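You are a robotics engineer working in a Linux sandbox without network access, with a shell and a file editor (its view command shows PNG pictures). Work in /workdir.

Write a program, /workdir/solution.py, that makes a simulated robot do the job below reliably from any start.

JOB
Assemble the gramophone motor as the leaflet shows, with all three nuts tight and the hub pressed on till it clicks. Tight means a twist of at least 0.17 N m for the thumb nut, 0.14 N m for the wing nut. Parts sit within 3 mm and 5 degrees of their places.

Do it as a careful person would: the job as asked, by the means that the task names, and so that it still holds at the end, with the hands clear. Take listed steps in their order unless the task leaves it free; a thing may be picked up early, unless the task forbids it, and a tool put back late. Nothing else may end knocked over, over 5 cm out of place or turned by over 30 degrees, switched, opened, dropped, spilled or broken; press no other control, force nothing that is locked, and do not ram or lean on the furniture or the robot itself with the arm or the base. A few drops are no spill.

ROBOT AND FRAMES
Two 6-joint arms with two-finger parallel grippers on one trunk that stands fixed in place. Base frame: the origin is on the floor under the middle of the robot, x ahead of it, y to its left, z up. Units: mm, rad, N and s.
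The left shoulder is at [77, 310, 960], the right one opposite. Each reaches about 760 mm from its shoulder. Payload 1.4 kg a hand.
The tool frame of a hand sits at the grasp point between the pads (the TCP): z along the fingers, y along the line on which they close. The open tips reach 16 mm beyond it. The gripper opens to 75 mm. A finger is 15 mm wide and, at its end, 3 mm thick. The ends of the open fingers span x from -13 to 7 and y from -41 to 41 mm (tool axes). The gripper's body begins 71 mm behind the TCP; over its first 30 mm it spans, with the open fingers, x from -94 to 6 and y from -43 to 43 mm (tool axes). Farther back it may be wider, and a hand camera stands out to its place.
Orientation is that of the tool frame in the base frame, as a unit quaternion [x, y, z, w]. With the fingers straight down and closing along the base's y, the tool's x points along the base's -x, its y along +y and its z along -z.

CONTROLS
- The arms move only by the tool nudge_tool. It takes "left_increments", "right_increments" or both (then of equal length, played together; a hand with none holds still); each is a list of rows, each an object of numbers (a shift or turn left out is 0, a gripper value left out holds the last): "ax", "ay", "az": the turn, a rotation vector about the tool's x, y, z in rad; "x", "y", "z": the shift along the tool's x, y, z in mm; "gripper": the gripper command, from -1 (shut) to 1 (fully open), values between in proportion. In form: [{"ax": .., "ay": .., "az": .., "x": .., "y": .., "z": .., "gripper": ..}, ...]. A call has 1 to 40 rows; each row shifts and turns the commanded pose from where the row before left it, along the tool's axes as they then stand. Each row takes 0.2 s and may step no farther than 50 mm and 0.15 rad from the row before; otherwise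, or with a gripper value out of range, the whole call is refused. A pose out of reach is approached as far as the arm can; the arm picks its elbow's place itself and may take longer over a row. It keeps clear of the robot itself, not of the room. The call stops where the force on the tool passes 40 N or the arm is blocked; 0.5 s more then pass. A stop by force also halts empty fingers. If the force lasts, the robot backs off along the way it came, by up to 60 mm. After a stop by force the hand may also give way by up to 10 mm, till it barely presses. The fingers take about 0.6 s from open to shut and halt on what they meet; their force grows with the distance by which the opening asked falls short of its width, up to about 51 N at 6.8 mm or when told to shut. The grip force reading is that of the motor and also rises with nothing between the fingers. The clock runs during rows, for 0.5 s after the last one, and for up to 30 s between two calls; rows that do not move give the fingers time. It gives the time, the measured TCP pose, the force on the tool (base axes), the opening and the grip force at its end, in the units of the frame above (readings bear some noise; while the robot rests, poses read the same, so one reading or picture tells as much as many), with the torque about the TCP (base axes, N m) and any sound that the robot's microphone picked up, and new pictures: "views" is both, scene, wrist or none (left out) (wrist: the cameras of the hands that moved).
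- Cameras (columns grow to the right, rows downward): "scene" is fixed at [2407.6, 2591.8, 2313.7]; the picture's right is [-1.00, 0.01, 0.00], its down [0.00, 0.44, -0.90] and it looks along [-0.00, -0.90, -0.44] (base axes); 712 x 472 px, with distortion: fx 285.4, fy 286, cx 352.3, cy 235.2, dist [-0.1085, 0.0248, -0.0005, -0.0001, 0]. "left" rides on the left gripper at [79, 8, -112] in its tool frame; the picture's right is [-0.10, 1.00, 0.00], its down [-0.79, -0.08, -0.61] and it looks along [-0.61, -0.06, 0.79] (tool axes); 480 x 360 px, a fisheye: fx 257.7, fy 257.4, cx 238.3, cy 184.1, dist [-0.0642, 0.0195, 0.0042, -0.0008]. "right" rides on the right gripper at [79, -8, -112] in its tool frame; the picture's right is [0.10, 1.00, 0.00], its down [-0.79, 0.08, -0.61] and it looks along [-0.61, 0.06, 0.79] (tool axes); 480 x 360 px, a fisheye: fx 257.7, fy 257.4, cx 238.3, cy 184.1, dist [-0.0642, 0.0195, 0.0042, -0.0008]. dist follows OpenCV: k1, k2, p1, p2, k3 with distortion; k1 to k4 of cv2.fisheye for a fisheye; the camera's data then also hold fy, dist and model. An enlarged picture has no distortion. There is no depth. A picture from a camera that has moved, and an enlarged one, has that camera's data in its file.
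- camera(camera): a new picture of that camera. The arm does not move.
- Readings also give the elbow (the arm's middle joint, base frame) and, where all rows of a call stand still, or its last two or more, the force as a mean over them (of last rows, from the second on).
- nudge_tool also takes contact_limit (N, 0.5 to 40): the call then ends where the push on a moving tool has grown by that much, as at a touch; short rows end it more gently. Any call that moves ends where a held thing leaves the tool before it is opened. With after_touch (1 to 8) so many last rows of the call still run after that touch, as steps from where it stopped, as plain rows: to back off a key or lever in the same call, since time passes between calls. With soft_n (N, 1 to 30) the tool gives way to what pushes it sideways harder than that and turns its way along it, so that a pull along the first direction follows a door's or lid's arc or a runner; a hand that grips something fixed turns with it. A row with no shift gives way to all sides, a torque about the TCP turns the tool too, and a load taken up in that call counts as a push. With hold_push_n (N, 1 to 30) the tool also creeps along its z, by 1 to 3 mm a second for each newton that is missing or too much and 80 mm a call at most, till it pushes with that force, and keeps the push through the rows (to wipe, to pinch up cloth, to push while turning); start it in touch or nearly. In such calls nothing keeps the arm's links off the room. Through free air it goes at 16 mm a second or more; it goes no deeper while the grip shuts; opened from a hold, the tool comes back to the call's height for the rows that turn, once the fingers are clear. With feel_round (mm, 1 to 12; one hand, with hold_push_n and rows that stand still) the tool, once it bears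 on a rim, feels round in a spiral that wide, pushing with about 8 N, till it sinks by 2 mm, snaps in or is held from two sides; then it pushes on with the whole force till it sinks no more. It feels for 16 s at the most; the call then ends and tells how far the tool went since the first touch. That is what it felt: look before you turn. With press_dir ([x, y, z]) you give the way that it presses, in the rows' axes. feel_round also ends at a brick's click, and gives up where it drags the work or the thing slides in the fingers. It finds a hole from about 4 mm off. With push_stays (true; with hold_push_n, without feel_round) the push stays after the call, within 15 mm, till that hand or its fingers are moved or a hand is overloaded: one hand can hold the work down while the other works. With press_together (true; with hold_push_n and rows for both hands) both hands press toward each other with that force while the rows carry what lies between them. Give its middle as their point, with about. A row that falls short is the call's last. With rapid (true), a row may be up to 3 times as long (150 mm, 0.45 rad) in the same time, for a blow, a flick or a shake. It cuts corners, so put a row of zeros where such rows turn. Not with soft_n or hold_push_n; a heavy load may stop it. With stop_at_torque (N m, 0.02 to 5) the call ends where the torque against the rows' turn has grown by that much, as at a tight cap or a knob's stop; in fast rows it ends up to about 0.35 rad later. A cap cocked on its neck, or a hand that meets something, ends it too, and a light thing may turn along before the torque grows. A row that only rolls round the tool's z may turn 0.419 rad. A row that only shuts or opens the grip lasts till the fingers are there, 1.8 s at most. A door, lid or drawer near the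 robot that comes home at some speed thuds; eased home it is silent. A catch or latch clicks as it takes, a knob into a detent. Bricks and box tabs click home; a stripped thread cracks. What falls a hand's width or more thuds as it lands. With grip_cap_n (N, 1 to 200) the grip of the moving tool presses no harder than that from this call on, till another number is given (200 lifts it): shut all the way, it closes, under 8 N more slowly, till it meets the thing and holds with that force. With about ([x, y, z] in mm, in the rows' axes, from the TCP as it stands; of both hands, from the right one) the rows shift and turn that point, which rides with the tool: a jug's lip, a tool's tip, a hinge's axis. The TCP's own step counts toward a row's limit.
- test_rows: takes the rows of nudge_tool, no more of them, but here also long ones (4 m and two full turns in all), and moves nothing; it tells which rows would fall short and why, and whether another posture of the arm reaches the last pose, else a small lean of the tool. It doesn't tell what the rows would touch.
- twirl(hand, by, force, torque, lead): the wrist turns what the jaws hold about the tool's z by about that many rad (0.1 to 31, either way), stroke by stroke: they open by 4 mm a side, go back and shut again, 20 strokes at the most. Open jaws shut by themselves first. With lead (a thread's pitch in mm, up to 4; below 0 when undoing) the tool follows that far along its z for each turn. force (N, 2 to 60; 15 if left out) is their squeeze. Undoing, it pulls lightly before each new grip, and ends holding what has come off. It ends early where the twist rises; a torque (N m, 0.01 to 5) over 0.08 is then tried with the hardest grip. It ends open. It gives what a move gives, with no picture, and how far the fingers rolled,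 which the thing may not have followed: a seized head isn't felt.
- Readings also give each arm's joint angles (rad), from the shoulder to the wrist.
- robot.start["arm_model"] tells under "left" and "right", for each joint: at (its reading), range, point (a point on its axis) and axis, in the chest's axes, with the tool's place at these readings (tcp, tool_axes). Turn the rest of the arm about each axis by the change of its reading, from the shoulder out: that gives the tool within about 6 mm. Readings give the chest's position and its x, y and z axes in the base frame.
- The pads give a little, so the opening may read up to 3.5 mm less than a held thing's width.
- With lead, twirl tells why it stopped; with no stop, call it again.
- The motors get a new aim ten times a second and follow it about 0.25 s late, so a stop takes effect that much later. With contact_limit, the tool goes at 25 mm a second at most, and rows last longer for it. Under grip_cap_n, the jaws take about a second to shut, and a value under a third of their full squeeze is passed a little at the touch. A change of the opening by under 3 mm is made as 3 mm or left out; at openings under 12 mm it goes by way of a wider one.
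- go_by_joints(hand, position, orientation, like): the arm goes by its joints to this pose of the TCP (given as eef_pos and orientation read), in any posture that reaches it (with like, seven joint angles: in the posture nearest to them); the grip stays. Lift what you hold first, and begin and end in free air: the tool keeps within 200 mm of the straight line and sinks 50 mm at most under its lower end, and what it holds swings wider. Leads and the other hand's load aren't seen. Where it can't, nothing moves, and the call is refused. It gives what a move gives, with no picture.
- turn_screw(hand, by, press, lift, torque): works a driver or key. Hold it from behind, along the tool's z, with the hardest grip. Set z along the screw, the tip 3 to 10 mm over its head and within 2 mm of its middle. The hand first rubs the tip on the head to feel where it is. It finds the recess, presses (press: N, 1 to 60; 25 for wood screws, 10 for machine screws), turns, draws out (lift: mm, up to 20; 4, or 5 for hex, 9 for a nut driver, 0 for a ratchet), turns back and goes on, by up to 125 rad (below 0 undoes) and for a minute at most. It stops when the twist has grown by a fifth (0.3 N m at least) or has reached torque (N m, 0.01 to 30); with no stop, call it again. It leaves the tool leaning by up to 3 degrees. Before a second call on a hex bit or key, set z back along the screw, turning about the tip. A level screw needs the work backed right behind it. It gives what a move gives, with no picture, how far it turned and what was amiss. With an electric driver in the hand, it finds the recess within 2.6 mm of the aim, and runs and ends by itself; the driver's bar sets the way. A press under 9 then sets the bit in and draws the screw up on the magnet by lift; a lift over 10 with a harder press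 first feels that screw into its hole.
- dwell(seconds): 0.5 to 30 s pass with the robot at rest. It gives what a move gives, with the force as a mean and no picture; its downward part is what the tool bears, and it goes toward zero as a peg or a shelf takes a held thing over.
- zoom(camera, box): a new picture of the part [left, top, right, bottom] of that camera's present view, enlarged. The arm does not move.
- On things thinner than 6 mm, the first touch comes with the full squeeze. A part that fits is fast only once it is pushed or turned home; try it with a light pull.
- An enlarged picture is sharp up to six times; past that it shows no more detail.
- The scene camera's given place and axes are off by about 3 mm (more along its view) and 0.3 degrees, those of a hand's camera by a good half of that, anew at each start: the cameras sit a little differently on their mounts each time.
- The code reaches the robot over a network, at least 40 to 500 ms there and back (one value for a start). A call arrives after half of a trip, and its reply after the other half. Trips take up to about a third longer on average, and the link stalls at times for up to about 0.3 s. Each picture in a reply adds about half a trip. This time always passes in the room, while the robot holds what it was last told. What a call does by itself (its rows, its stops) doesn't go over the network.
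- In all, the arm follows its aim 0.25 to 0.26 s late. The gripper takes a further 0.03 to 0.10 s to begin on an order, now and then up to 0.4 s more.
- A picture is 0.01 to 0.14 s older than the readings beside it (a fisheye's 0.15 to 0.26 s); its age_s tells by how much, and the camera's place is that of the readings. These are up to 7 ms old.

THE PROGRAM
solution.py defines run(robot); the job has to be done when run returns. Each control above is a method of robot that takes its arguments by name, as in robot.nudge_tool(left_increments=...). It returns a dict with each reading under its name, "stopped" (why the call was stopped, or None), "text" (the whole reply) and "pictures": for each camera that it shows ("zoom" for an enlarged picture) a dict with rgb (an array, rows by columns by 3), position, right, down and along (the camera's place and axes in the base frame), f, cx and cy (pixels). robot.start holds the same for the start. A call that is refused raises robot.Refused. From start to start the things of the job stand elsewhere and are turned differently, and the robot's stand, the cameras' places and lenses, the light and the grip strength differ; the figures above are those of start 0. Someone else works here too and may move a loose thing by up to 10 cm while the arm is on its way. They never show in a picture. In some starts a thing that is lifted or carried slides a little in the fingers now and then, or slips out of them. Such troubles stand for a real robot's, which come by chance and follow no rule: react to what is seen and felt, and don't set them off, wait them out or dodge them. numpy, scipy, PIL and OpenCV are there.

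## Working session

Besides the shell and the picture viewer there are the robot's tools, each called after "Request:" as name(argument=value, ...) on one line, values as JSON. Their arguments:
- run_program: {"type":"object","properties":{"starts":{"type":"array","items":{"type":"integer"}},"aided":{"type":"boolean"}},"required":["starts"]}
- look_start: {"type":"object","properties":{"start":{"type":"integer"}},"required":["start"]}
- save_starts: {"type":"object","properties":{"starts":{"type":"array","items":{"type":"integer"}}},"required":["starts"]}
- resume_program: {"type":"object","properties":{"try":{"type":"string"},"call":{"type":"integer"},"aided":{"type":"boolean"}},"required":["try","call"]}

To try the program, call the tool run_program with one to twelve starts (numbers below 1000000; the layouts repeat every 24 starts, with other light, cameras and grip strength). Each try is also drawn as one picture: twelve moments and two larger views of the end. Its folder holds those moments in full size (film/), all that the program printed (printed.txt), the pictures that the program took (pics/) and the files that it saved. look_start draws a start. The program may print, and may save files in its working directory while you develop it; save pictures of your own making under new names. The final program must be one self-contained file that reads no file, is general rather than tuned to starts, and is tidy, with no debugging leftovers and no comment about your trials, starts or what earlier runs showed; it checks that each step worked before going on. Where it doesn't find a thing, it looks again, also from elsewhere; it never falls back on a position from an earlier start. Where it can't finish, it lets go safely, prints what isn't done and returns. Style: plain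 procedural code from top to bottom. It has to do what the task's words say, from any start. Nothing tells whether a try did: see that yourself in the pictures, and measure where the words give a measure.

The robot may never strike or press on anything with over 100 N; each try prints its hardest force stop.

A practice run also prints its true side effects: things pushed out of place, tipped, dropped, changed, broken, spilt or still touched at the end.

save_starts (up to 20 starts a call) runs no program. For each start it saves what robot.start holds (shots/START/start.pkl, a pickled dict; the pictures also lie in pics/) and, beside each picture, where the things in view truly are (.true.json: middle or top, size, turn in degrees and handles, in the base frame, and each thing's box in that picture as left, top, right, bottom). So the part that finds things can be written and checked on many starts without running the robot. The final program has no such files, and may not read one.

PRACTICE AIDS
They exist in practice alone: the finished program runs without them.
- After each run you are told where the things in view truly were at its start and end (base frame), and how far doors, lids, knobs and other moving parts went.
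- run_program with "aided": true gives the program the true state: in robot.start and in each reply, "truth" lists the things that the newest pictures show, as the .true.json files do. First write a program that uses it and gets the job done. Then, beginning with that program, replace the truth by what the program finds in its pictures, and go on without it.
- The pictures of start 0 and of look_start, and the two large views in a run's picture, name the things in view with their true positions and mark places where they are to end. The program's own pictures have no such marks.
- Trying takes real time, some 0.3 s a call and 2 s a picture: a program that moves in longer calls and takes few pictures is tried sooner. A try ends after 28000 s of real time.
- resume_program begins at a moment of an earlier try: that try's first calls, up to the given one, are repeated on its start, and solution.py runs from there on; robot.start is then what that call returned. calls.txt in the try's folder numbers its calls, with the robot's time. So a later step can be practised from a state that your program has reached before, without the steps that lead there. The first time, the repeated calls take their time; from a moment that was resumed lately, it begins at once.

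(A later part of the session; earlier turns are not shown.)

```bash
cd /workdir && cat src/60_grips.py; cat mk.sh
```

```text
# ---------------------------------------------------------------- the parts, and how they can be held

ANY_TURN = [spin(angle) for angle in np.arange(24) * np.pi / 12]
LEAN_STEP, LEAN_STEPS = 5 * DEG, 72
FIRM, LIGHT = 200, 5        # caps on the squeeze, N


def part(m, weight, seat, rise, grips, likes=ANY_TURN, thread=0.0, tight=0.0):
    """seat is where it belongs and rise how far above that it meets its post. likes are the motions that
    leave it the same. A nut slides down till thread mm over its seat, and is tightened to tight N m."""
    longest = np.ptp(corners_of(m), axis=0)[2 if len(likes) > 1 else 1:].max()
    centre = np.average([lump.mean(0) for lump in m.lumps], 0, [ConvexHull(lump).volume for lump in m.lumps])
    planes = ConvexHull(corners_of(m) - centre).equations
    return SimpleNamespace(solid=m, pose=None, fixed=False, weight=weight, seat=seat, rise=rise, grips=grips,
                           likes=likes, thread=thread, tight=tight, longest=longest, centre=centre, failures=[],
                           faces=planes[:, :3] / -planes[:, 3:])


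def is_round(thing):
    return len(thing.likes) > 2


def round_grip(level, width, bite, cost=0.0):
    """bite is how far the tips reach past the grip's centre."""
    return [SimpleNamespace(centre=(0, 0, level), turn=np.eye(3), width=width, bite=bite, cost=cost, squeeze=FIRM)]


def flat_grip(centres, closing, width, bite, cost=0.0, squeeze=FIRM):
    """closing is the part's direction along which the fingers close. A light grip can slide a part, but not lift it."""
    return [SimpleNamespace(centre=centre, turn=turn_onto((0, 1, 0), way * np.array(closing)), width=width, bite=bite,
                            cost=cost, squeeze=squeeze) for centre in centres for way in (1, -1)]


def pinches(centre, length):
    """Light grips on the ends of a part that lies along x; they may be askew, and off its middle."""
    grips = []
    for skew, y, z in product(((-0.1, 0), (0.16, 0), (0.5, 0), (-0.5, 0), (0, 0.5), (0, -0.5)), (-4.5, 0, 4.5), (-6, 0, 6)):
        R = turn_onto((1, 0, 0), (1, *skew))
        grips += flat_grip([centre + R @ (0, y, z)], R[:, 0], length, 4, (abs(y) + abs(z)) / 5 + 10 * (1 - R[0, 0]), LIGHT)
    return grips


def make_parts():
    """The parts in the leaflet's order."""
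    pillar, nut, one_way = round_grip(46, 16, 14), round_grip(9, 23.4, 6), [np.eye(4)]
    either_end = ANY_TURN + [pose(rot([np.pi, 0, 0]), (0, 0, 62)) @ T for T in ANY_TURN]
    return {
        'barrel': part(make_barrel(), 3.6, shift(0, ARBOR, WASHER_TOP), 87, round_grip(24, 58, 8) + round_grip(2, 72, 6, 3)),
        'spindle': part(make_spindle(), 0.5, shift(0, BUSH, PLATE_TOP), 20,
                        round_grip(74, 6.9, 14) + round_grip(42, 17, 5, 1.5)),
        'second wheel': part(make_second_wheel(), 1.4, shift(0, WHEEL_POST, WASHER_TOP), 67,
                             round_grip(50, 17.7, 6) + round_grip(18, 12.6, 6, 1.5) + round_grip(38, 55, 6, 2)),
        'governor': part(make_governor(), 0.75, shift(0, GOVERNOR_POST, WASHER_TOP), 67,
                         round_grip(54, 32, 9) + round_grip(8, 10, 5, 1.5)),
        'brake': part(make_brake(), 0.5, shift(BRAKE_X, np.mean(BRAKE_PINS), PLATE_TOP), 9,
                      flat_grip([(-2, 0, 47)], (0, 1, 0), 13.6, 11) + flat_grip([(0.5, 0, 32)], (1, 0, 0), 12.6, 6, 1.5)
                      + flat_grip([(0.5, 0, 24)], (0, 1, 0), 13.6, 6, 2) + flat_grip([(0, 0, 5)], (0, 1, 0), 37.7, 6, 2.5), one_way),
        'left pillar': part(make_pillar(), 0.75, shift(0, STUD, PLATE_TOP), 87, pillar, either_end),
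        'right pillar': part(make_pillar(), 0.75, shift(0, -STUD, PLATE_TOP), 87, pillar, either_end),
        'bridge': part(make_bridge(), 2.0, shift(0, 0, BRIDGE_LEVEL), 28,
                       flat_grip([(0, 0, 4)], (1, 0, 0), 40, 7) + flat_grip([(0, -20, 4), (0, 20, 4)], (1, 0, 0), 40, 7, 3), one_way),
        'left thumb nut': part(make_thumb_nut(), 0.3, shift(0, STUD, BRIDGE_TOP), 17, nut, thread=6, tight=0.3),
        'right thumb nut': part(make_thumb_nut(), 0.3, shift(0, -STUD, BRIDGE_TOP), 17, nut, thread=6, tight=0.3),
        'pawl': part(make_pawl(), 0.1, shift(*PAWL_PIN, BRIDGE_TOP) @ spin(167 * DEG), 11,
                     flat_grip([(1, 0, 6)], (0, 1, 0), 10.9, 4) + flat_grip([(7.6, -0.7, 5)], (1, -0.1, 0), 26.2, 4, 1)
                     + flat_grip([(14, 0.5, 6)], (0, 1, 0), 7, 4, 2.5) + flat_grip([(1, 0, 5), (13, 0.5, 5)], UP, 10, 3, 2)
                     + pinches((7.5, -0.3, 5), 26), one_way),
        'ratchet': part(make_ratchet(), 0.4, shift(0, ARBOR, BRIDGE_TOP), 19, round_grip(5, 37.5, 4)),
        'wing nut': part(make_wing_nut(), 0.2, shift(0, ARBOR, BRIDGE_TOP + 8), 11,
                         flat_grip([(0, 0, 14)], (0, 1, 0), 41.8, 7) + flat_grip([(5.5, 0, 5.75)], UP, 11.5, 3, 2)
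                         + flat_grip([(0, 0, 14)], (0.14, 1, 0), 41.8, 7, 0.1) + flat_grip([(0, 0, 14)], (-0.14, 1, 0), 41.8, 7, 0.1),
                         [spin(0), spin(np.pi)], thread=7.5, tight=0.25),
        'hub': part(make_hub(), 0.8, shift(0, BUSH, 94), 12, round_grip(17, 48, 7) + round_grip(5, 21.6, 4, 1.5)),
    }


def make_stands():
    """What else stands on the bench: in which region, which hand looks for it from where, and what is on it."""
    def stand(m, region, hand, lookout, load):
        return SimpleNamespace(solid=m, pose=None, fixed=False, region=region, hand=hand, lookout=lookout, load=load)

    return {'bridge rest': stand(make_bridge_rest(), (0, 270, BOARD_TOP), 'left', (10, 270, 290), {'bridge': shift(0, 0, 10)}),
            'leaflet': stand(make_leaflet(), (220, 0, TABLE_TOP), 'left', (400, 60, 450), {}),
            'peg board': stand(make_peg_board(), (50, -270, BOARD_TOP), 'right', (65, -260, 290),
                               {name: shift(x, y, 8) for name, (x, y) in PEGS.items()})}


def settled(thing, side):
    """The side on which a part comes to rest when it is let go with the given side down."""
    for _ in range(12):
        side = unit(thing.faces[(thing.faces @ side).argmax()])
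    return side


def same_side(thing, a, b):
    if is_round(thing):
        return any(abs(angle_between(T[:3, :3] @ a, UP) - angle_between(b, UP)) < 0.1 for T in thing.likes[::24])
    return any(angle_between(T[:3, :3] @ a, b) < 0.35 for T in thing.likes)


@lru_cache(maxsize=None)
def rests(name):
    """The sides on which a part lies firmly, each with the slant, in steps, from which it falls back onto it."""
    thing, found = job.things[name], []
    for face in thing.faces[np.argsort(-np.linalg.norm(thing.faces, axis=1))]:
        side = settled(thing, face)
        if not any(same_side(thing, side, other) for other, _ in found):
            around = spokes(np.arange(8) * np.pi / 4) @ turn_onto(UP, side).T
            firm = [all(same_side(thing, settled(thing, rot(axis * (steps + 1.5) * LEAN_STEP) @ side), side) for axis in around)
                    for steps in range(7)]
            found.append((side, (firm + [False]).index(False) - 1))
    return [(side, slant) for side, slant in found if slant >= 0]


def grip_pose(grip, lean, bite):
    """The tool's pose in the part's frame; lean counts in steps."""
    return pose(grip.turn @ downward(0, lean * LEAN_STEP), grip.centre) @ shift(0, 0, bite - TIP)


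def touches(m, points, margin):
    x, y, radius, z0, z1 = m.rods.T
    inside = ((np.hypot(points[:, :1] - x, points[:, 1:2] - y) < radius + margin)
              & (points[:, 2:] > z0 - margin) & (points[:, 2:] < z1 + margin)).any()
    return inside or any(((points @ planes[:, :3].T + planes[:, 3]) < margin).all(1).any() for planes in m.hulls)


@lru_cache(maxsize=None)
def own_grips(name, squeeze):
    """The (grip, lean) in which the hand keeps clear of the part itself, with the tool's pose."""
    thing = job.things[name]
    every = [(number, lean, grip_pose(grip, lean, grip.bite)) for number, grip in enumerate(thing.grips)
             for lean in range(LEAN_STEPS) if grip.squeeze == squeeze]
    return [(number, lean, G) for number, lean, G in every
            if not touches(thing.solid, apply(G, hand_points(thing.grips[number].width + 3)), 0.5)]


def reliefs(name):
    """The relief of all but one part: with a narrow margin, and with a comfortable one."""
    return [relief(standing_things([name]), margin) for margin in (2, 7)]


def headroom(T, points, heights):
    """How high the hand is over the things; only its tips may come close."""
    return clearance(heights, apply(T, points) - np.outer(np.clip((TIP - 4 - points[:, 2]) / 4, 0, 4), UP))


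def strain(hand, T, rise, weight):
    """How awkward it is for the arm to carry a weight up and down from a pose; infinite if it cannot."""
    low = joints_for(hand, T)
    if room_in_joints(low) < 0.03:
        return np.inf
    high = joints_for(hand, shift(0, 0, rise) @ T)
    room = min(room_in_joints(low), room_in_joints(high), JOINT_HIGH[3] - high[3] - 0.02 * weight)
    if room < 0.03:
        return np.inf
    return 0.08 / room + 0.15 * low[5] ** 2 + 0.5 * (low[4] - np.pi / 2) ** 2


def risk_of(thing, tool, room_lacking):
    """The cost of a grip that is cramped or like one that has failed. Where grips have failed, room counts for more."""
    offsets = [untwist(inv(failed) @ tool) / [30, 30, 30, 0.4, 0.4, 0.4] for failed in thing.failures]
    care = 1 + min(2, sum(np.linalg.norm(offset[:3]) < 1 for offset in offsets))
    return care * np.clip(room_lacking / 4, 0, care) + sum(np.linalg.norm(offset) < 1 for offset in offsets)


def ways_to_hold(name, poses, rise, slack, maps, most_slant=0.6, hands=HANDS, squeeze=FIRM):
    """For each (hand, grip, lean), the easiest way to hold the part at one of the poses, with the
    fingers slack mm wider than it and the line on which they close nearly level."""
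    thing, ways, ups = job.things[name], {}, np.array([T[2, :3] for T in poses])
    for number, lean, G in own_grips(name, squeeze):
        grip = thing.grips[number]
        points = hand_points(min(grip.width + slack, FULL_GAP))
        tip_slopes, slants, steepnesses = (-ups @ G[:3, :3]).T
        for i in np.flatnonzero((steepnesses > np.cos(68 * DEG)) & (abs(slants) < most_slant)):
            costs = {hand: strain(hand, poses[i] @ G, rise, thing.weight) for hand in hands}
            if min(costs.values()) == np.inf:
                continue
            lift = max(0, 0.5 - headroom(poses[i] @ G, points, maps[0]))
            if lift > grip.bite * steepnesses[i] + 6 * abs(tip_slopes[i]) - 2.5:
                continue
            tool = shift(0, 0, lift) @ poses[i] @ G
            cost = (grip.cost + 4 * (1 - steepnesses[i]) + 8 * max(0, tip_slopes[i] - 0.65) + abs(slants[i]) + 0.15 * lift
                    + risk_of(thing, tool, -headroom(tool, points, maps[1])))
            for hand in hands:
                key = hand, number, lean
                if cost + costs[hand] < (ways[key].cost if key in ways else np.inf) and not near_trunk(hand, tool, points):
                    ways[key] = SimpleNamespace(cost=cost + costs[hand], pose=poses[i], up=tool[2, :3], lift=lift, rest=None)
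    return ways


def best_move(name, picks, puts):
    """The cheapest grip that suits both ends, or None."""
    shared = [key for key in picks if key in puts]
    if not shared:
        return None
    hand, number, lean = key = min(shared, key=lambda key: picks[key].cost + puts[key].cost)
    pick, put, grip = picks[key], puts[key], job.things[name].grips[number]
    away = pick.lift * pick.up + max(0, put.lift - pick.lift * pick.up @ put.up) * put.up
    return SimpleNamespace(hand=hand, cost=pick.cost + put.cost, start=pick.pose, goal=put.pose, rest=put.rest,
                           grip=grip_pose(grip, lean, grip.bite) @ pose(p=away), centre=grip.centre,
                           width=grip.width, bite=grip.bite, squeeze=grip.squeeze)


def poses_like(thing, T):
    """The poses in which a part lies as at T; those of a round part include some with a level y axis."""
    if is_round(thing):
        x, y, z = T[:3, 2]
        T = pose(rot(np.arctan2(y, x) * UP) @ rot([0, np.arctan2(np.hypot(x, y), z), 0]), T[:3, 3])
    return [T @ like for like in thing.likes]


def seat_poses(thing):
    return [thing.seat @ turn for turn in (ANY_TURN if len(thing.likes) > 1 else thing.likes)]


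def lowered(m, T, level):
    """The pose, moved up or down till the solid stands on that level."""
    return shift(0, 0, level - apply(T, corners_of(m))[:, 2].min()) @ T


def free_spots(radius, heights):
    """Roomy places on the board: one between the arms, and one before the left and the right arm."""
    room = cv2.distanceTransform((abs(heights - BOARD_TOP) < 1).astype(np.uint8), cv2.DIST_L2, 5) * CELL - radius
    places = np.indices(CELLS).transpose(1, 2, 0) * CELL + CORNER
    spots = []
    for y in (0, 260, -260):
        worth = np.minimum(room, 45) - 0.25 * np.linalg.norm(places - apply(job.bases['left'], (370, y, 750))[:2], axis=2)
        spots.append(places[np.unravel_index(np.where(room > 6, worth, worth - 1000).argmax(), CELLS)])
    return spots


def stops_for(name, maps):
    """Where and how the part could be set down on the way to be gripped anew: the ways to hold it
    there, and by how many steps it may be set down aslant."""
    thing, stops = job.things[name], []
    for (x, y), hands in zip(free_spots(size_of(thing.solid) / 3, maps[0]), (HANDS, ['left'], ['right'])):
        for side, slant in rests(name):
            T = pose(turn_onto(side, -UP))
            T = lowered(thing.solid, pose(p=-middle_of(thing.solid, T)) @ T, BOARD_TOP)
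            for turn in ANY_TURN[::24 if is_round(thing) and abs(side[2]) > 0.99 else 2]:
                poses = poses_like(thing, shift(x, y, 0) @ turn @ T)
                stops.append((ways_to_hold(name, poses, 45, 12, maps, 0.2, hands), slant))
    return stops


@lru_cache(maxsize=None)
def slants_for(name, number, side, most):
    """The slants, in steps, at which a part in a grip may be let go to lie on a side, each with a cost.
    As a last resort, a very light part is stood on end to topple onto that side."""
    thing, grip = job.things[name], job.things[name].grips[number]
    found = [(slant, 2 / (most + 1) + 0.2 * abs(slant) + 2 * (slant / (most + 1)) ** 2) for slant in range(-most, most + 1)]
    for way in (1, -1) if thing.weight < 0.15 else ():
        for steps in range(most + 1, LEAN_STEPS // 3):
            further = grip_pose(grip, way * (steps + 3), TIP) @ inv(grip_pose(grip, 0, TIP))
            if not same_side(thing, settled(thing, further[:3, :3] @ side), side):
                break
            found.append((way * steps, 10 + 0.3 * steps))
    return found


def with_set_downs(name, puts, stops):
    """Adds to the ways of putting the part those that set it down at a stop from which it can go on.
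    There the fingertips may meet the board a little before the part does."""
    thing, more = job.things[name], dict(puts)
    for ways, most in stops:
        onward = best_move(name, ways, puts)
        for (hand, number, lean), way in ways.items() if onward else ():
            grip = thing.grips[number]
            for slant, risk in slants_for(name, number, tuple(-way.pose[2, :3].round(3)), most):
                key, cost = (hand, number, (lean + slant) % LEAN_STEPS), way.cost + onward.cost + 2 + risk
                if key not in more or cost < more[key].cost:
                    T = way.pose @ grip_pose(grip, lean, TIP) @ inv(grip_pose(grip, lean + slant, TIP))
                    more[key] = SimpleNamespace(cost=cost, pose=T, up=way.up, lift=max(0, way.lift - 3), rest=way.pose)
    return more


def on_floor(name, T):
    """The pose, moved up or down till the part lies on what is under it."""
    return shift(0, 0, np.clip(way_to_floor(job.things[name].solid, T, UP, floors_for([name])), -15, 15)) @ T


def ways_to_drag(name, T, maps):
    """Level shifts that take a part from T over free ground to where it can be gripped, the best first."""
    thing, ways = job.things[name], []
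    corners = apply(T, corners_of(thing.solid))
    for length, direction in product((15, 30, 55, 85), spokes(np.arange(8) * np.pi / 4)):
        path = corners + np.linspace(8, length, 8)[:, None, None] * direction
        if path[..., 0].min() > BENCH[0] and level_under(maps[0], path).max() < corners[:, 2].min() + 4:
            there = on_floor(name, pose(p=length * direction) @ T)
            picks = ways_to_hold(name, poses_like(thing, there), 45, 12, maps)
            ways += [(min(pick.cost for pick in picks.values()) + length / 30, length * direction)] if picks else []
    return [way for _, way in sorted(ways, key=lambda way: way[0])]


def plan_slide(name, T, maps):
    """How a light grip can slide a part from T to a better place, or None."""
    picks = ways_to_hold(name, [T], 45, 12, maps, squeeze=LIGHT)
    moves = (best_move(name, picks, ways_to_hold(name, [pose(p=way) @ T], 45, 12, maps, squeeze=LIGHT))
             for way in (ways_to_drag(name, T, maps) if picks else ()))
    return next(filter(None, moves), None)


def plan_move(name):
    """The next move that brings the part nearer to its seat: straight there, to a stop on the way,
    or out of a place where it is hard to grip."""
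    thing, maps = job.things[name], reliefs(name)
    T = thing.pose if is_raised(name) else on_floor(name, thing.pose)
    picks = ways_to_hold(name, poses_like(thing, T), 45, 12, maps)
    puts = ways_to_hold(name, seat_poses(thing), thing.rise + 14, 8, maps)
    move = best_move(name, picks, puts)
    if picks and (move is None or move.cost > 5):
        stops = stops_for(name, maps)
        for _ in range(4):
            puts = with_set_downs(name, puts, stops)
        move = best_move(name, picks, puts)
    if (move is None or len(thing.failures) > 3) and T[2, 3] < BOARD_TOP + 15:
        move = plan_slide(name, T, maps) or move
    return move


def plan_drag(name):
    """How the shut fingertips can bear on a part and draw it to a better place, or None."""
    thing, maps, points, plans = job.things[name], reliefs(name), hand_points(0.0), []
    top, tips = apply(thing.pose, thing.centre), points[points[:, 2] == TIP]
    top[2] = level_under(relief([(thing.solid, thing.pose)], 2), top)
    leans = 0, 0.35, 0.6, 0.75, 0.85, 0.95, 1, 1.05
    for way in ways_to_drag(name, thing.pose, maps):
        for hand, turn, lean, roll in product(HANDS, np.linspace(-1.2, 1.2, 5), leans, (0, -1.2, 1.2, -1.57, 1.57)):
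            R = downward(bearing(hand, top) + turn, lean) @ rot([0, 0, roll])
            lowest = tips[tips @ R[2] < (tips @ R[2]).min() + 0.5].mean(0)
            ends = [pose(R, top - R @ lowest + share * way) for share in (0, 1)]
            cost = max(strain(hand, T, 35, 0) for T in ends) + 2 * lean
            if cost < np.inf and all(headroom(T, points, maps[0]) > 0 and not near_trunk(hand, T, points) for T in ends):
                plans.append(SimpleNamespace(cost=cost, hand=hand, tool=ends[0], way=way))
        if plans:
            break
    return min(plans, key=lambda plan: plan.cost, default=None)

#!/bin/bash
# ./mk.sh            final build;  ./mk.sh expN [state.pkl]   dev build
cd /workdir
cat src/[1-8][0-9]_*.py > solution.py
if [ -n "$1" ]; then
  cat src/devhook.py >> solution.py
  if [ -n "$2" ]; then python3 -c "
import base64,zlib,sys
print('STATE=',repr(base64.b64encode(zlib.compress(open('$2','rb').read(),9)).decode()))" >> solution.py; fi
  cat src/$1.py >> solution.py
fi
python3 -m py_compile solution.py && wc -l solution.py
```

```bash
cd /workdir && cat src/10_math.py src/20_solids.py
```

```text
"""Assembles the gramophone motor. Lengths are in mm, angles in rad, poses are 4x4 matrices."""
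from functools import lru_cache
from itertools import islice, product
from types import SimpleNamespace

import cv2
import numpy as np
from scipy.spatial import ConvexHull
from scipy.spatial.transform import Rotation

job = SimpleNamespace()     # what is known while the job runs; filled in by run()


# ---------------------------------------------------------------- poses

UP = np.array([0.0, 0.0, 1.0])
DEG = np.pi / 180


def unit(v):
    v = np.asarray(v, float)
    return v / (np.linalg.norm(v, axis=-1, keepdims=True) + 1e-12)


def rot(v):
    return cv2.Rodrigues(np.asarray(v, float))[0]


def rotvec(R):
    return Rotation.from_matrix(R).as_rotvec()


def pose(R=np.eye(3), p=(0, 0, 0)):
    T = np.eye(4)
    T[:3, :3], T[:3, 3] = R, p
    return T


def shift(x, y, z):
    return pose(p=(x, y, z))


def spin(angle):
    return pose(rot([0, 0, angle]))


def inv(T):
    return pose(T[:3, :3].T, -T[:3, :3].T @ T[:3, 3])


def apply(T, points):
    return np.asarray(points, float) @ T[:3, :3].T + T[:3, 3]


def twist(x, pivot=np.zeros(3)):
    """The motion that turns by x[3:] about the pivot and shifts by x[:3]."""
    R = rot(x[3:])
    return pose(R, pivot + x[:3] - R @ pivot)


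def untwist(T, pivot=np.zeros(3)):
    return np.r_[apply(T, pivot) - pivot, rotvec(T[:3, :3])]


def turn_onto(a, b):
    """The least rotation that takes direction a to direction b."""
    a, b = unit(a), unit(b)
    axis = np.cross(a, b)
    if np.linalg.norm(axis) < 1e-9:
        axis = np.cross(a, [0.6, 0.8, 0.0])
    return rot(unit(axis) * np.arccos(np.clip(a @ b, -1, 1)))


def turned(T, R, pivot):
    return pose(R, pivot - R @ pivot) @ T


def angle_between(a, b):
    return np.arccos(np.clip(unit(a) @ unit(b), -1, 1))


def heading(T):
    return np.arctan2(T[1, 0], T[0, 0])


def wrap(angle, period=2 * np.pi):
    return (angle + period / 2) % period - period / 2


def downward(yaw, lean):
    """Fingers down with the camera behind them, facing yaw, the tips leaning forward by lean."""
    return rot([0, 0, yaw]) @ rot([0, -lean, 0]) @ np.diag([-1.0, 1.0, -1.0])


# ---------------------------------------------------------------- the arms' geometry

HANDS = {'left': 1.0, 'right': -1.0}
WRIST = np.array([-44.0, 0.0, -166.3])
UPPER_ARM, FOREARM, WRIST_LINK, ELBOW_BEND = 264.0, 252.2, 74.0, 0.2401
JOINT_LOW = np.array([-2.583, -1.536, ELBOW_BEND + 0.1, -1.536, 0.035, -2.059])
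JOINT_HIGH = np.array([3.019, 2.059, 3.054, 1.536, 3.107, 2.059])


def shoulder(hand):
    return np.array([60.0, 300.0 * HANDS[hand], 960.0])


def forward(hand, q):
    """The tool's pose at six joint angles."""
    side = HANDS[hand]
    a, b, c = q[1], q[1] + q[2] - ELBOW_BEND, q[1] + q[2] + q[3]
    out = 20 + UPPER_ARM * np.sin(a) + FOREARM * np.sin(b) + WRIST_LINK * np.sin(c)
    up = UPPER_ARM * np.cos(a) + FOREARM * np.cos(b) + WRIST_LINK * np.cos(c)
    swing = rot([0, 0, -side * q[0]])
    R = swing @ rot([0, c, 0]) @ rot([side * (np.pi / 2 - q[4]), 0, 0]) @ rot([0, 0, -side * q[5]])
    return pose(R, shoulder(hand) + swing @ [out, 0, up] - R @ WRIST)


def backward(hand, T):
    """The six joint angles for a pose of the tool; the elbow is straight if that is too far."""
    side = HANDS[hand]
    w = apply(T, WRIST) - shoulder(hand)
    swing = np.arctan2(w[1], w[0])
    R = rot([0, 0, -swing]) @ T[:3, :3]
    c = np.arctan2(R[0, 2], R[2, 2]) % (2 * np.pi)
    out = np.hypot(w[0], w[1]) - 20 - WRIST_LINK * np.sin(c)
    up = w[2] - WRIST_LINK * np.cos(c)
    cosine = min((out ** 2 + up ** 2 - UPPER_ARM ** 2 - FOREARM ** 2) / (2 * UPPER_ARM * FOREARM), 1.0)
    bend = np.arccos(cosine)
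    a = np.arctan2(out, up) - np.arctan2(FOREARM * np.sin(bend), UPPER_ARM + FOREARM * cosine)
    return np.array([-side * swing, a, bend + ELBOW_BEND, c - a - bend - ELBOW_BEND,
                     np.pi / 2 + side * np.arcsin(np.clip(R[1, 2], -1, 1)),
                     -side * np.arctan2(R[1, 0], R[1, 1])])


def within_limits(hand, T):
    return forward(hand, np.clip(backward(hand, T), JOINT_LOW + 0.01, JOINT_HIGH - 0.01))


# ---------------------------------------------------------------- solids
# A solid holds samples of its visible edges, the rods and convex hulls that hide things behind
# them, and convex lumps that stand for its bulk.

SAMPLE = 0.5
POINT, ALONG, FACE_A, FACE_B, BRIGHT = (slice(i, i + 3) for i in range(0, 15, 3))
LIMB, CREASE, TOOTH = 15, 16, 17


def solid():
    return SimpleNamespace(edges=np.zeros((0, 18)), rods=np.zeros((0, 5)), hulls=[], lumps=[], inset=0.25)


def add_edge(m, points, along, face_a, face_b, bright=(0, 0, 0), limb=0.0, crease=1.0, tooth=0.0):
    """bright points to the edge's brighter side; limb is the radius of a round flank; crease is the
    edge's weight where both of its faces show; tooth is the angle from one tooth to the next."""
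    rows = np.zeros((len(points), 18))
    for columns, value in ((POINT, points), (ALONG, along), (FACE_A, face_a), (FACE_B, face_b),
                           (BRIGHT, bright), (LIMB, limb), (CREASE, crease), (TOOTH, tooth)):
        rows[:, columns] = value
    m.edges = np.vstack([m.edges, rows])


def steps_along(length):
    count = max(1, int(length / SAMPLE))
    return (np.arange(count) + 0.5) / count


def add_line(m, a, b, face_a, face_b, **kind):
    a, b = np.asarray(a, float), np.asarray(b, float)
    points = a + np.outer(steps_along(np.linalg.norm(b - a)), b - a)
    add_edge(m, points, unit(b - a), face_a, face_b, **kind)


def spokes(angles):
    return np.c_[np.cos(angles), np.sin(angles), np.zeros(len(angles))]


def add_ring(m, centre, radius, face_a, face_b, hole=False):
    """The faces' normals are given as (outward, upward)."""
    out = spokes(2 * np.pi * steps_along(2 * np.pi * radius))
    add_edge(m, centre + radius * out, np.cross(UP, out), face_a[0] * out + face_a[1] * UP,
             face_b[0] * out + face_b[1] * UP, bright=out * hole)


def add_bore(m, x, y, z, radius, facing=1):
    add_ring(m, (x, y, z), radius, (0, facing), (0, facing), hole=True)


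def add_rod(m, x, y, radius, z0, z1, top_radius=None):
    top_radius = top_radius or radius
    m.rods = np.vstack([m.rods, (x, y, min(radius, top_radius), z0, z1)])
    out = spokes(np.arange(20) * np.pi / 10)
    m.lumps.append(np.vstack([(x, y, z0) + radius * out, (x, y, z1) + top_radius * out]))


def add_lathe(m, profile, x=0.0, y=0.0):
    """A turned piece; its profile of (radius, height) runs from below up. Inner corners get a ring."""
    profile = np.array(profile, float)
    normals = unit(np.diff(profile, axis=0)[:, ::-1] * [1, -1])
    for (radius, z), before, after in zip(profile[1:], normals, normals[1:]):
        add_ring(m, (x, y, z), radius, before, after)
    for (r0, z0), (r1, z1) in zip(profile, profile[1:]):
        if z1 > z0:
            add_rod(m, x, y, r0, z0, z1, r1)
            t = steps_along(z1 - z0)
            for side in (1, -1):
                add_edge(m, (x, y, z0) + np.outer(t * (z1 - z0), UP), UP, 0, 0,
                         limb=side * (r0 + t * (r1 - r0)))


def add_post(m, x, y, radius, z0, z1, point, tip_radius):
    add_lathe(m, [(radius, z0), (radius, z1 - point), (tip_radius, z1), (0, z1)], x, y)


def add_hull(m, corners):
    corners = np.asarray(corners, float)
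    m.hulls.append(np.unique(ConvexHull(corners).equations.round(4), axis=0))
    m.lumps.append(corners)


def add_prism(m, base, rise, dark=False, skip=(), **kind):
    """A convex polygon drawn out along rise; the sides listed in skip get no edges."""
    base, rise = np.asarray(base, float), np.asarray(rise, float)
    add_hull(m, np.vstack([base, base + rise]))
    up, following = unit(rise), np.roll(base, -1, 0)
    outs = unit(np.cross(following - base, up))
    outs *= np.sign(((base - base.mean(0)) * outs).sum(1))[:, None]
    for i, (a, b, out) in enumerate(zip(base, following, outs)):
        if i in skip:
            continue
        lines = [(a, b, -up), (a + rise, b + rise, up)]
        if (i - 1) % len(base) not in skip:
            lines.append((a, a + rise, outs[i - 1]))
        for start, end, face in lines:
            add_line(m, start, end, out, face, bright=(out + face) * dark, **kind)


def oblong(x0, x1, y0, y1, z):
    return np.array([(x0, y0, z), (x1, y0, z), (x1, y1, z), (x0, y1, z)], float)


def add_box(m, x0, x1, y0, y1, z0, z1, **kind):
    add_prism(m, oblong(x0, x1, y0, y1, z0), (0, 0, z1 - z0), **kind)


def add_gear(m, count, tooth, z0, z1, uprights=False):
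    """tooth lists the corners of one tooth as (fraction of the pitch, radius)."""
    radii = [radius for _, radius in tooth]
    add_rod(m, 0, 0, max(radii), z0, z1)
    m.rods[-1, 2] = np.mean(radii)
    angles = [(i + part) * 2 * np.pi / count for i in range(count) for part, _ in tooth]
    corners = spokes(angles) * np.tile(radii, count)[:, None]
    outs, pitch = unit(np.cross(np.roll(corners, -1, 0) - corners, UP)), 2 * np.pi / count
    for i, (a, b, out) in enumerate(zip(corners, np.roll(corners, -1, 0), outs)):
        add_line(m, a + z1 * UP, b + z1 * UP, out, UP, tooth=pitch)
        add_line(m, a + z0 * UP, b + z0 * UP, out, -UP, tooth=pitch)
        if uprights and radii[i % len(tooth)] == max(radii):
            add_line(m, a + z0 * UP, a + z1 * UP, out, outs[i - 1], crease=0.3, tooth=pitch)


def spur(root, tip):
    return [(-0.4, root), (-0.1, tip), (0.1, tip), (0.4, root)]


def moved_edges(edges, T):
    edges = edges.copy()
    edges[:, :15] = (edges[:, :15].reshape(-1, 3) @ T[:3, :3].T).reshape(-1, 15)
    edges[:, POINT] += T[:3, 3]
    return edges


def tooth_phases(edges, count):
    """The edges with their teeth turned on by even shares of a pitch."""
    plain, teeth = edges[edges[:, TOOTH] == 0], edges[edges[:, TOOTH] > 0]
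    if len(teeth) == 0:
        return [edges]
    return [np.vstack([plain, moved_edges(teeth, spin(teeth[0, TOOTH] * (i / count - 0.5)))]) for i in range(count)]


def joined(pieces):
    """One solid from upright (solid, pose) pieces; how their teeth are turned counts as unknown."""
    whole = solid()
    for m, T in pieces:
        whole.edges = np.vstack([whole.edges, moved_edges(m.edges[m.edges[:, TOOTH] == 0], T)])
        for x, y, radius, z0, z1 in m.rods:
            x, y, lift = apply(T, (x, y, 0))
            whole.rods = np.vstack([whole.rods, (x, y, radius, z0 + lift, z1 + lift)])
        whole.hulls += [planes @ inv(T) for planes in m.hulls]
        whole.lumps += [apply(T, corners) for corners in m.lumps]
    return whole


def corners_of(m):
    return np.vstack(m.lumps)


def middle_of(m, T):
    corners = corners_of(m)
    return apply(T, (corners.min(0) + corners.max(0)) / 2)


def size_of(m):
    return np.linalg.norm(np.ptp(corners_of(m), axis=0))


def swollen(m, by):
    """The solid, hiding a little more than it does."""
    return SimpleNamespace(**{**vars(m), 'inset': -by})


def with_edges(m, edges):
    return SimpleNamespace(**{**vars(m), 'edges': edges})


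def hidden(m, eye, points):
    """Which of the points the solid hides from the eye; all in the solid's frame."""
    rays, inset = eye - points, m.inset
    x, y, radius, z0, z1 = m.rods.T
    px, py = points[:, :1] - x, points[:, 1:2] - y
    a = (rays[:, :2] ** 2).sum(1)[:, None] + 1e-9
    b = px * rays[:, :1] + py * rays[:, 1:2]
    square = b * b - a * (px * px + py * py - (radius - inset) ** 2)
    root = np.sqrt(np.maximum(square, 0))
    low = (z0 + inset / 2 - points[:, 2:]) / (rays[:, 2:] + 1e-9)
    high = (z1 - inset / 2 - points[:, 2:]) / (rays[:, 2:] + 1e-9)
    enter = np.maximum(np.maximum((-b - root) / a, np.minimum(low, high)), 0)
    leave = np.minimum(np.minimum((-b + root) / a, np.maximum(low, high)), 1)
    covered = ((square > 0) & (enter < leave)).any(1)
    for planes in m.hulls:
        rate = rays @ planes[:, :3].T + 1e-9
        t = -(points @ planes[:, :3].T + planes[:, 3] + inset) / rate
        enter = np.maximum(np.where(rate < 0, t, 0).max(1), 0)
        covered |= enter < np.minimum(np.where(rate > 0, t, 1).min(1), 1)
    return covered
```

```bash
cd /workdir && cat src/25_things.py src/30_vision.py
```

```text
# ---------------------------------------------------------------- the things of the job
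# Each stands on z = 0, and a part's origin lies on the axis of its bore. The bed's own frame (x away
# from the robot, y to its left) is the frame in which all the work is planned.

STUD, ARBOR, WHEEL_POST, BUSH, GOVERNOR_POST = 100.0, 50.0, 5.0, -31.0, -59.0     # y on the bed
PLATE_TOP, WASHER_TOP, BRIDGE_LEVEL, BRIDGE_TOP = 16.0, 18.0, 78.0, 86.0          # z on the bed
BRAKE_X, BRAKE_PINS = -31.0, (-46.0, -72.0)
PAWL_PIN, STOP_PIN = (10.9, 23.5), (-5.0, 20.55)
BOARD_TOP, TABLE_TOP = 0.0, -12.0
BOARD = (-140.0, 160.0, -400.0, 400.0)                                            # the board under the bed
PEGS = {'spindle': (40, -75), 'second wheel': (40, 75), 'governor': (40, -5), 'brake': (-35, -65),
        'left pillar': (-40, 60), 'right pillar': (-40, 0)}                       # places on the peg board


def make_bed():
    m = solid()
    add_box(m, -54.6, 54.6, -119.6, 119.6, 0.4, 15.6, dark=True, crease=0)
    label = oblong(-52, -38, 0, 100, PLATE_TOP)
    for a, b in zip(label, np.roll(label, -1, 0)):
        add_line(m, a, b, UP, UP, bright=unit(np.cross(UP, b - a)))
    add_hull(m, np.vstack([label - 2 * UP, label - UP]))
    for y in (STUD, -STUD):
        add_post(m, 0, y, 3, PLATE_TOP, 103, 1.5, 2)
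    for y, washer, radius, top, point, tip in ((ARBOR, 7.95, 4, 105, 1.6, 2.95), (WHEEL_POST, 6.95, 3, 85, 2, 1.2),
                                               (GOVERNOR_POST, 6.35, 2.45, 85, 2, 1)):
        add_lathe(m, [(washer, PLATE_TOP), (washer, WASHER_TOP), (0, WASHER_TOP)], 0, y)
        add_post(m, 0, y, radius, WASHER_TOP, top, point, tip)
    add_lathe(m, [(7.9, PLATE_TOP), (7.9, 36), (0, 36)], 0, BUSH)
    add_bore(m, 0, BUSH, 36, 3.6)
    for y in BRAKE_PINS:
        add_post(m, BRAKE_X, y, 2.25, PLATE_TOP, 25.1, 1.5, 1.4)
    return m


def make_barrel():
    m = solid()
    add_gear(m, 72, spur(34.75, 37), 0, 4)
    add_lathe(m, [(29, 4), (29, 30.7), (0, 30.7)])
    add_lathe(m, [(8.8, 30.7), (8.8, 32), (0, 32)])
    add_bore(m, 0, 0, 32, 4.25)
    add_bore(m, 0, 0, 0, 4.25, facing=-1)
    return m


def make_spindle():
    m = solid()
    add_lathe(m, [(0, 0), (2, 0), (3.45, 2), (3.45, 21.5)])
    add_gear(m, 44, spur(20.9, 22.6), 21.5, 25.3)
    add_lathe(m, [(3.45, 25.3), (3.45, 35)])
    add_lathe(m, [(8.7, 35), (8.7, 48)])
    add_lathe(m, [(8, 48), (3.45, 48), (3.45, 86.6), (2, 90), (0, 90)])
    return m


def make_second_wheel():
    m = solid()
    add_lathe(m, [(9.9, 0), (9.9, 8)])
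    add_lathe(m, [(6.3, 8), (6.3, 36)])
    add_gear(m, 56, spur(27, 28.85), 35.8, 39.75)
    add_lathe(m, [(8.85, 39.75), (8.85, 55.7), (0, 55.7)])
    add_bore(m, 0, 0, 55.9, 3.3)
    return m


def make_governor():
    m = solid()
    add_lathe(m, [(0, 0), (5, 0), (5, 17), (6.7, 17), (6.7, 27), (4.75, 27), (4.75, 50.6)])
    add_rod(m, 0, 0, 13, 37, 47)
    add_lathe(m, [(0, 50.6), (16, 50.6), (16, 58), (0, 58)])
    add_bore(m, 0, 0, 58, 2.55)
    return m


def make_brake():
    m = solid()
    add_box(m, -8.8, 8.8, -18.85, 18.85, 0, 10)
    add_box(m, -5.75, 6.8, -6.8, 6.8, 10, 61)
    add_box(m, 6.8, 14, -4.8, 4.8, 52, 60)
    for y in (-13, 13):
        add_bore(m, 0, y, 10, 2.9)
    return m


def make_pillar():
    m = solid()
    add_lathe(m, [(0, 0.2), (8, 0.2), (8, 61.8), (0, 61.8)])
    add_bore(m, 0, 0, 62, 3.3)
    add_bore(m, 0, 0, 0, 3.3, facing=-1)
    return m


def make_bridge():
    m = solid()
    add_box(m, -20, 20, -116, 116, 0, 8)
    for y, radius in ((STUD, 3.45), (-STUD, 3.45), (ARBOR, 4.45), (WHEEL_POST, 3.5), (BUSH, 4.35), (GOVERNOR_POST, 2.95)):
        add_bore(m, 0, y, 8, radius)
    add_post(m, *PAWL_PIN, 2.15, 8, 19, 1.1, 1.1)
    add_post(m, *STOP_PIN, 1.5, 8, 15, 1, 0.6)
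    return m


def make_thumb_nut():
    m = solid()
    add_lathe(m, [(0, 0), (7, 0), (7, 4.2)])
    add_lathe(m, [(11.7, 4.2), (11.7, 13.8)])
    add_gear(m, 24, [(-0.4, 11.45), (-0.18, 11.93), (0.18, 11.93), (0.4, 11.45)], 4.2, 13.8)
    add_bore(m, 0, 0, 14, 3.35)
    add_bore(m, 0, 0, 0, 3.35, facing=-1)
    return m


def make_ratchet():
    m = solid()
    add_gear(m, 24, [(0, 17.25), (0.2, 20.1)], 0, 8, uprights=True)
    add_bore(m, 0, 0, 8, 4.35)
    add_bore(m, 0, 0, 0, 4.35, facing=-1)
    return m


def make_pawl():
    m = solid()
    add_lathe(m, [(0, 0), (5.45, 0), (5.45, 10), (0, 10)])
    m.edges = m.edges[m.edges[:, 0] < 3.6]
    add_prism(m, [(3.4, -3.7, 0), (20.8, -1.7, 0), (18.7, 3.3, 0), (3.4, 4.45, 0)], (0, 0, 10), skip=(3,))
    add_bore(m, 0, 0, 10, 2.45)
    add_bore(m, 0, 0, 0, 2.45, facing=-1)
    return m


def make_wing_nut():
    m = solid()
    add_lathe(m, [(0, 0), (8, 0), (8, 11.5), (0, 11.5)])
    m.lumps = [np.vstack([8.3 * spokes(np.arange(8) * np.pi / 4) + z * UP for z in (0, 11.5)])]
    add_bore(m, 0, 0, 11.5, 4.25)
    add_bore(m, 0, 0, 0, 4.25, facing=-1)
    wing = [(7.7, 2.3), (19.8, 8.4), (20.9, 10), (20.9, 18.7), (18.8, 21), (12.5, 20.5), (7.7, 12)]
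    for side in (1, -1):
        add_prism(m, [(-2, side * y, z) for y, z in wing], (4, 0, 0), skip=(6,))
    return m


def make_hub():
    m = solid()
    add_lathe(m, [(0, 0), (10.8, 0), (10.8, 12.6), (24, 12.6), (24, 20.8), (0, 20.8)])
    add_lathe(m, [(22.2, 20.8), (22.2, 21.8), (0, 21.8)])
    add_lathe(m, [(9, 21.8), (3.5, 21.8), (3.5, 29.5), (1.5, 32), (0, 32)])
    return m


def make_peg_board():
    m = solid()
    add_box(m, -69.6, 69.6, -109.6, 109.6, 0.4, 7.6, crease=0.3)
    m.hulls[0] = m.hulls[0] @ shift(0, 0, 2)
    add_lathe(m, [(11, 8), (11, 24), (0, 24)], *PEGS['spindle'])
    m.lumps.pop()
    for x, y, _ in np.r_[PEGS['spindle'], 0] + 8 * spokes(np.arange(8) * np.pi / 4):
        add_rod(m, x, y, 3, 8, 24)
    for name in ('second wheel', 'governor', 'left pillar', 'right pillar'):
        add_rod(m, *PEGS[name], 2.8, 8, 30)
    return m


def make_bridge_rest():
    m = solid()
    add_box(m, -5, 5, -75, 75, 0, 10)
    for y in (-80, 80):
        add_box(m, -30, 30, y - 5, y + 5, 0, 10)
    return m


def make_leaflet():
    """A sheet that leans back on its foot; its bulk rises in steps."""
    m = solid()
    add_prism(m, [(0, -210, 0), (140, -210, 265), (144, -210, 263), (5, -210, 0)], (0, 420, 0))
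    add_box(m, 3, 193, -210, 210, 0, 2)
    m.lumps = [np.vstack([oblong(x, 193, -210, 210, z) for z in (0, (x + 7) * 265 / 140)]) for x in range(0, 140, 7)]
    return m


def make_board():
    m = solid()
    add_box(m, *BOARD, TABLE_TOP, BOARD_TOP)
    m.hulls[0] = m.hulls[0] @ shift(0, 0, 2)
    return m


def make_unexplored():
    """The room that is left free till the bench has been looked over."""
    m = solid()
    m.lumps = [oblong(*BOARD, 100)] + [oblong(188 + 8 * step, 520, -290, 220, 14 * (step + 1)) for step in range(24)]
    return m

# ---------------------------------------------------------------- fitting solids to pictures

def make_view(rgb, f, centre, camera):
    """A pinhole picture with its colour gradients; camera is the camera's pose."""
    smooth = cv2.GaussianBlur(rgb.astype(np.float32), (0, 0), 1.0)
    gradient = np.dstack([cv2.Sobel(smooth, -1, dx, 1 - dx, scale=0.125) for dx in (1, 0)])
    faint = 1.5 + 2.5 * np.median(np.linalg.norm(gradient, axis=2))
    return SimpleNamespace(rgb=rgb, smooth=smooth, gx=gradient[..., :3].copy(), gy=gradient[..., 3:].copy(),
                           keep=np.ones(rgb.shape[:2], np.float32), faint=faint, f=f,
                           centre=np.array(centre, float), camera=camera, blockers=[])


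def project(view, points):
    q = apply(inv(view.camera), points)
    return view.f * q[..., :2] / np.maximum(q[..., 2:], 1.0) + view.centre


def ray_through(view, pixel):
    flat = (np.asarray(pixel) - view.centre) / view.f
    return unit(flat @ view.camera[:3, :2].T + view.camera[:3, 2])


def on_level(view, pixel, level):
    """Where the line of sight through a pixel comes down to a level."""
    eye, ray = view.camera[:3, 3], ray_through(view, pixel)
    return eye + ray * (level - eye[2]) / np.minimum(ray[..., 2:], -0.01)


def pixel_size(view, point):
    return np.linalg.norm(point - view.camera[:3, 3]) / view.f


def behind(view, m, T, points):
    return hidden(m, apply(inv(T), view.camera[:3, 3]), apply(inv(T), points))


def in_sight(view, points, blockers=()):
    pixels = project(view, points)
    seen = ((pixels > 3) & (pixels < np.array(view.rgb.shape[1::-1]) - 4)).all(1)
    seen &= apply(inv(view.camera), points)[:, 2] > 20
    for m, T in list(view.blockers) + list(blockers):
        seen[seen] = ~behind(view, m, T, points[seen])
    return seen


def own_outline(m, eye, spacing):
    """The edge samples of a solid that show from the eye, with round flanks moved to their limbs."""
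    edges = m.edges[::max(1, int(spacing / SAMPLE))].copy()
    rays = eye - edges[:, POINT]
    faces = ((rays * edges[:, FACE_A]).sum(1) > 0).astype(int) + ((rays * edges[:, FACE_B]).sum(1) > 0)
    edges[:, CREASE] = np.where(edges[:, LIMB] != 0, 1, np.choose(faces, [0, 1, edges[:, CREASE]]))
    edges, rays = edges[edges[:, CREASE] > 0], rays[edges[:, CREASE] > 0] * [1, 1, 0]
    radius, far = edges[:, LIMB:LIMB + 1], np.linalg.norm(rays, axis=1)[:, None] + 1e-9
    sine = np.minimum(abs(radius) / far, 1)
    edges[:, POINT] += (np.cross(UP, rays) * radius * np.sqrt(1 - sine ** 2) + rays * abs(radius) * sine) / far
    edges = edges[sine[:, 0] < 1]
    return edges[~hidden(m, eye, edges[:, POINT])]


def outline(view, m, T, blockers=(), spacing=3.0):
    """The visible edge samples of a solid at pose T, about spacing pixels apart."""
    size = pixel_size(view, apply(T, m.edges[::20, POINT].mean(0)))
    edges = own_outline(m, apply(inv(T), view.camera[:3, 3]), spacing * size)
    return edges[in_sight(view, apply(T, edges[:, POINT]), blockers)]


def in_picture(view, edges, T):
    """Pixels and normals of edge samples, and how a shift in space moves each along its normal."""
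    M = inv(view.camera) @ T
    q, along = apply(M, edges[:, POINT]), edges[:, ALONG] @ M[:3, :3].T
    tangent = along[:, :2] * q[:, 2:] - q[:, :2] * along[:, 2:]
    normals = unit(tangent[:, ::-1] * [-1, 1])
    slope = np.c_[normals, -(normals * q[:, :2]).sum(1) / q[:, 2]] * view.f / q[:, 2:]
    return view.f * q[:, :2] / q[:, 2:] + view.centre, normals, slope @ view.camera[:3, :3].T


def nearest_edges(view, pixels, normals, brighter, width):
    """For each sample the offset along its normal to the best edge within about width pixels, and
    how clear that edge is, from 0 to 1."""
    reach = int(np.ceil(2.5 * width)) + 1
    steps = np.arange(-reach, reach + 1)
    line = pixels[:, None] + steps[:, None] * normals[:, None]
    grids = [(line + k * normals[:, None, ::-1] * [-1, 1]).astype(np.float32) for k in (-1.0, 1.0)]
    gx, gy = (sum(cv2.remap(g, grid, None, cv2.INTER_LINEAR) for grid in grids) / 2 for g in (view.gx, view.gy))
    across = gx * normals[:, None, :1] + gy * normals[:, None, 1:]
    power = (across ** 2).sum(2)
    clear = power / (power + view.faint ** 2) * (power / ((gx ** 2 + gy ** 2).sum(2) + 1e-6)) ** 4
    clear *= np.where(across.sum(2) * brighter[:, None] < 0, 0.1, 1)
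    clear *= cv2.remap(view.keep, line.astype(np.float32), None, cv2.INTER_NEAREST)
    size = np.sqrt(power)
    a, b, c = size[:, :-2], size[:, 1:-1], size[:, 2:]
    peak = (b > a) & (b >= c)
    offsets = steps[1:-1] + peak * 0.5 * (a - c) / np.minimum(a - 2 * b + c, -1e-6)
    clear = peak * clear[:, 1:-1] * np.exp(-0.5 * (offsets / width) ** 2)
    best = np.arange(len(clear)), clear.argmax(1)
    return offsets[best], clear[best]


def matches(view, edges, T, width):
    pixels, normals, slope = in_picture(view, edges, T)
    brighter = (slope * (edges[:, BRIGHT] @ T[:3, :3].T)).sum(1)
    return (slope, *nearest_edges(view, pixels, normals, brighter, width))


def outline_in_phase(view, m, T, blockers):
    """The outline, with the teeth turned as the picture shows them."""
    phases = tooth_phases(outline(view, m, T, blockers), 8)
    return phases[0] if len(phases) == 1 else max(phases, key=lambda edges: matches(view, edges, T, 1.5)[2].sum())


def fit(views, m, T, spread, pivot=None, blockers=(), search=2.0, prior=None, axes=np.eye(3)):
    """Moves a solid from pose T onto the edges in the pictures, looking about search mm far. spread tells
    how far its shift along the axes and its turn about them, at the pivot, may lie from the prior."""
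    prior = T if prior is None else prior
    middle = apply(prior, corners_of(m).mean(0))
    pivot = middle if pivot is None else np.asarray(pivot, float)
    scaled = np.kron(np.eye(2), axes) / spread
    belief = scaled @ scaled.T
    reaches = search * np.array([1, 1, 0.7, 0.5, 0.35, 0.2, 0.1, 0.1])
    for i, reach in enumerate(reaches):
        if i in (0, 2, 4, 6):
            shown = [outline_in_phase(view, m, T, blockers) for view in views]
        info, pull, found, total = np.zeros((6, 6)), np.zeros(6), 0.0, 0.0
        for view, edges in zip(views, shown):
            if len(edges) == 0:
                continue
            width = np.clip(reach / pixel_size(view, middle), 1.2, 14) if i < 7 else 1.3
            slope, offsets, clear = matches(view, edges, T, width)
            J = np.c_[slope, np.cross(apply(T, edges[:, POINT]) - pivot, slope)]
            weights = clear * edges[:, CREASE] / (width + 0.5) ** 2
            info += J.T @ (J * weights[:, None])
            pull += J.T @ (weights * offsets)
            found, total = found + clear @ edges[:, CREASE], total + edges[:, CREASE].sum()
        step = np.linalg.solve(info + belief, pull - belief @ untwist(T @ inv(prior), pivot))
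        T = twist(step, pivot) @ T
    return SimpleNamespace(pose=T, score=found / (total + 10), found=found, total=total, info=info, pivot=pivot)


def thorough_fit(views, m, T, spread, steps, **options):
    """A fit that is begun again from each of the steps away, as like edges side by side can mislead it."""
    options = {'prior': T, **options}
    best = fit(views, m, T, spread, **options)
    for step in steps:
        for way in (1, -1):
            other = fit(views, m, pose(p=way * np.asarray(step)) @ best.pose, spread, **options)
            if other.score > best.score + 0.005:
                best = other
                break
    return best


def edge_maps(view, shrink):
    """How well an edge of each of twelve directions fits near each pixel of the shrunk picture."""
    small, keep = (cv2.resize(picture, None, fx=1 / shrink, fy=1 / shrink, interpolation=cv2.INTER_AREA)
                   for picture in (view.smooth, view.keep))
    gx, gy = (cv2.Sobel(small, -1, dx, 1 - dx, scale=0.125) for dx in (1, 0))
    whole = (gx ** 2 + gy ** 2).sum(2) + 1e-6
    faint = 5 + 3 * np.sqrt(np.median(whole))
    maps = []
    for angle in np.arange(12) * np.pi / 12:
        power = ((gx * float(np.cos(angle)) + gy * float(np.sin(angle))) ** 2).sum(2)
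        clear = (keep > 0.8) * power / (power + faint ** 2) * (power / whole) ** 4
        maps.append(cv2.GaussianBlur(cv2.dilate(clear, np.ones((3, 3))), (0, 0), 0.8))
    return np.array(maps, np.float32)


def sweep(view, m, poses, reach, grain, blockers=(), rolls=(0,)):
    """Slides the solid over the picture, up to reach mm from each of the poses, in steps of about
    grain mm, and rolls it about the line of sight. Gives the best poses, the very best first."""
    eye, middle = view.camera[:3, 3], middle_of(m, np.eye(4))
    size = pixel_size(view, apply(poses[0], middle))
    shrink = max(1.0, grain / size)
    span = int(reach / size / shrink) + 1
    maps = np.pad(edge_maps(view, shrink), ((0, 0), (span, span + 1), (span, span + 1)))
    windows = np.lib.stride_tricks.sliding_window_view(maps, (2 * span + 1,) * 2, axis=(1, 2))
    results, last = [], np.array(windows.shape[2:0:-1]) - 1
    for unrolled in poses:
        edges = outline(view, m, unrolled, blockers, spacing=2.5 * shrink)
        pitches = edges[:, TOOTH] * np.linalg.norm(edges[:, :2], axis=1)
        phases = tooth_phases(edges[(pitches == 0) | (pitches > 3 * grain)], 3)
        for roll in rolls:
            T = turned(unrolled, rot(roll * unit(apply(unrolled, middle) - eye)), eye)
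            pixels, normals, _ = in_picture(view, np.vstack(phases), T)
            u, v = np.clip(np.round((pixels + 0.5) / shrink - 0.5).astype(int), 0, last).T.reshape(2, len(phases), -1)
            direction = np.round(np.arctan2(normals[:, 1], normals[:, 0]) * 12 / np.pi).astype(int) % 12
            scores = windows[direction.reshape(u.shape), v, u].sum(1).max(0) / (len(phases[0]) + 10)
            results.append((scores.max(), np.unravel_index(scores.argmax(), scores.shape)[::-1], T))
    found = []
    for _, place, T in sorted(results, key=lambda result: -result[0])[:60]:
        here = project(view, apply(T, middle))
        turn = turn_onto(ray_through(view, here), ray_through(view, here + (np.array(place) - span) * shrink))
        found.append(turned(T, turn, eye))
    return found


def without_lines(view, length):
    """The view without its straight edges that are longer than so many pixels, and the pixels of
    the clear edges that are left."""
    dx, dy = ((8 * g).astype(np.int16) for g in (view.gx, view.gy))
    v, u = np.nonzero(cv2.Canny(dx, dy, 6 * view.faint, 12 * view.faint, L2gradient=True))
    gx, gy = view.gx[v, u], view.gy[v, u]
    normals = np.arctan2(2 * (gx * gy).sum(1), (gx * gx - gy * gy).sum(1)) / 2
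    straight = np.zeros(view.keep.shape, np.uint8)
    for angle in np.arange(360) * np.pi / 360:
        i = np.flatnonzero(abs(wrap(normals - angle, np.pi)) < 0.12)
        levels = np.round(u[i] * np.cos(angle) + v[i] * np.sin(angle)).astype(int) + 2000
        votes = np.convolve(np.bincount(levels, minlength=3), [1, 1, 1], 'same')
        i = i[votes[levels] > length * max(abs(np.cos(angle)), abs(np.sin(angle)))]
        straight[v[i], u[i]] = 1
    keep = view.keep * (1 - cv2.dilate(straight, np.ones((7, 7))))
    return SimpleNamespace(**{**vars(view), 'keep': keep}), np.c_[u, v][keep[v, u] > 0]
```

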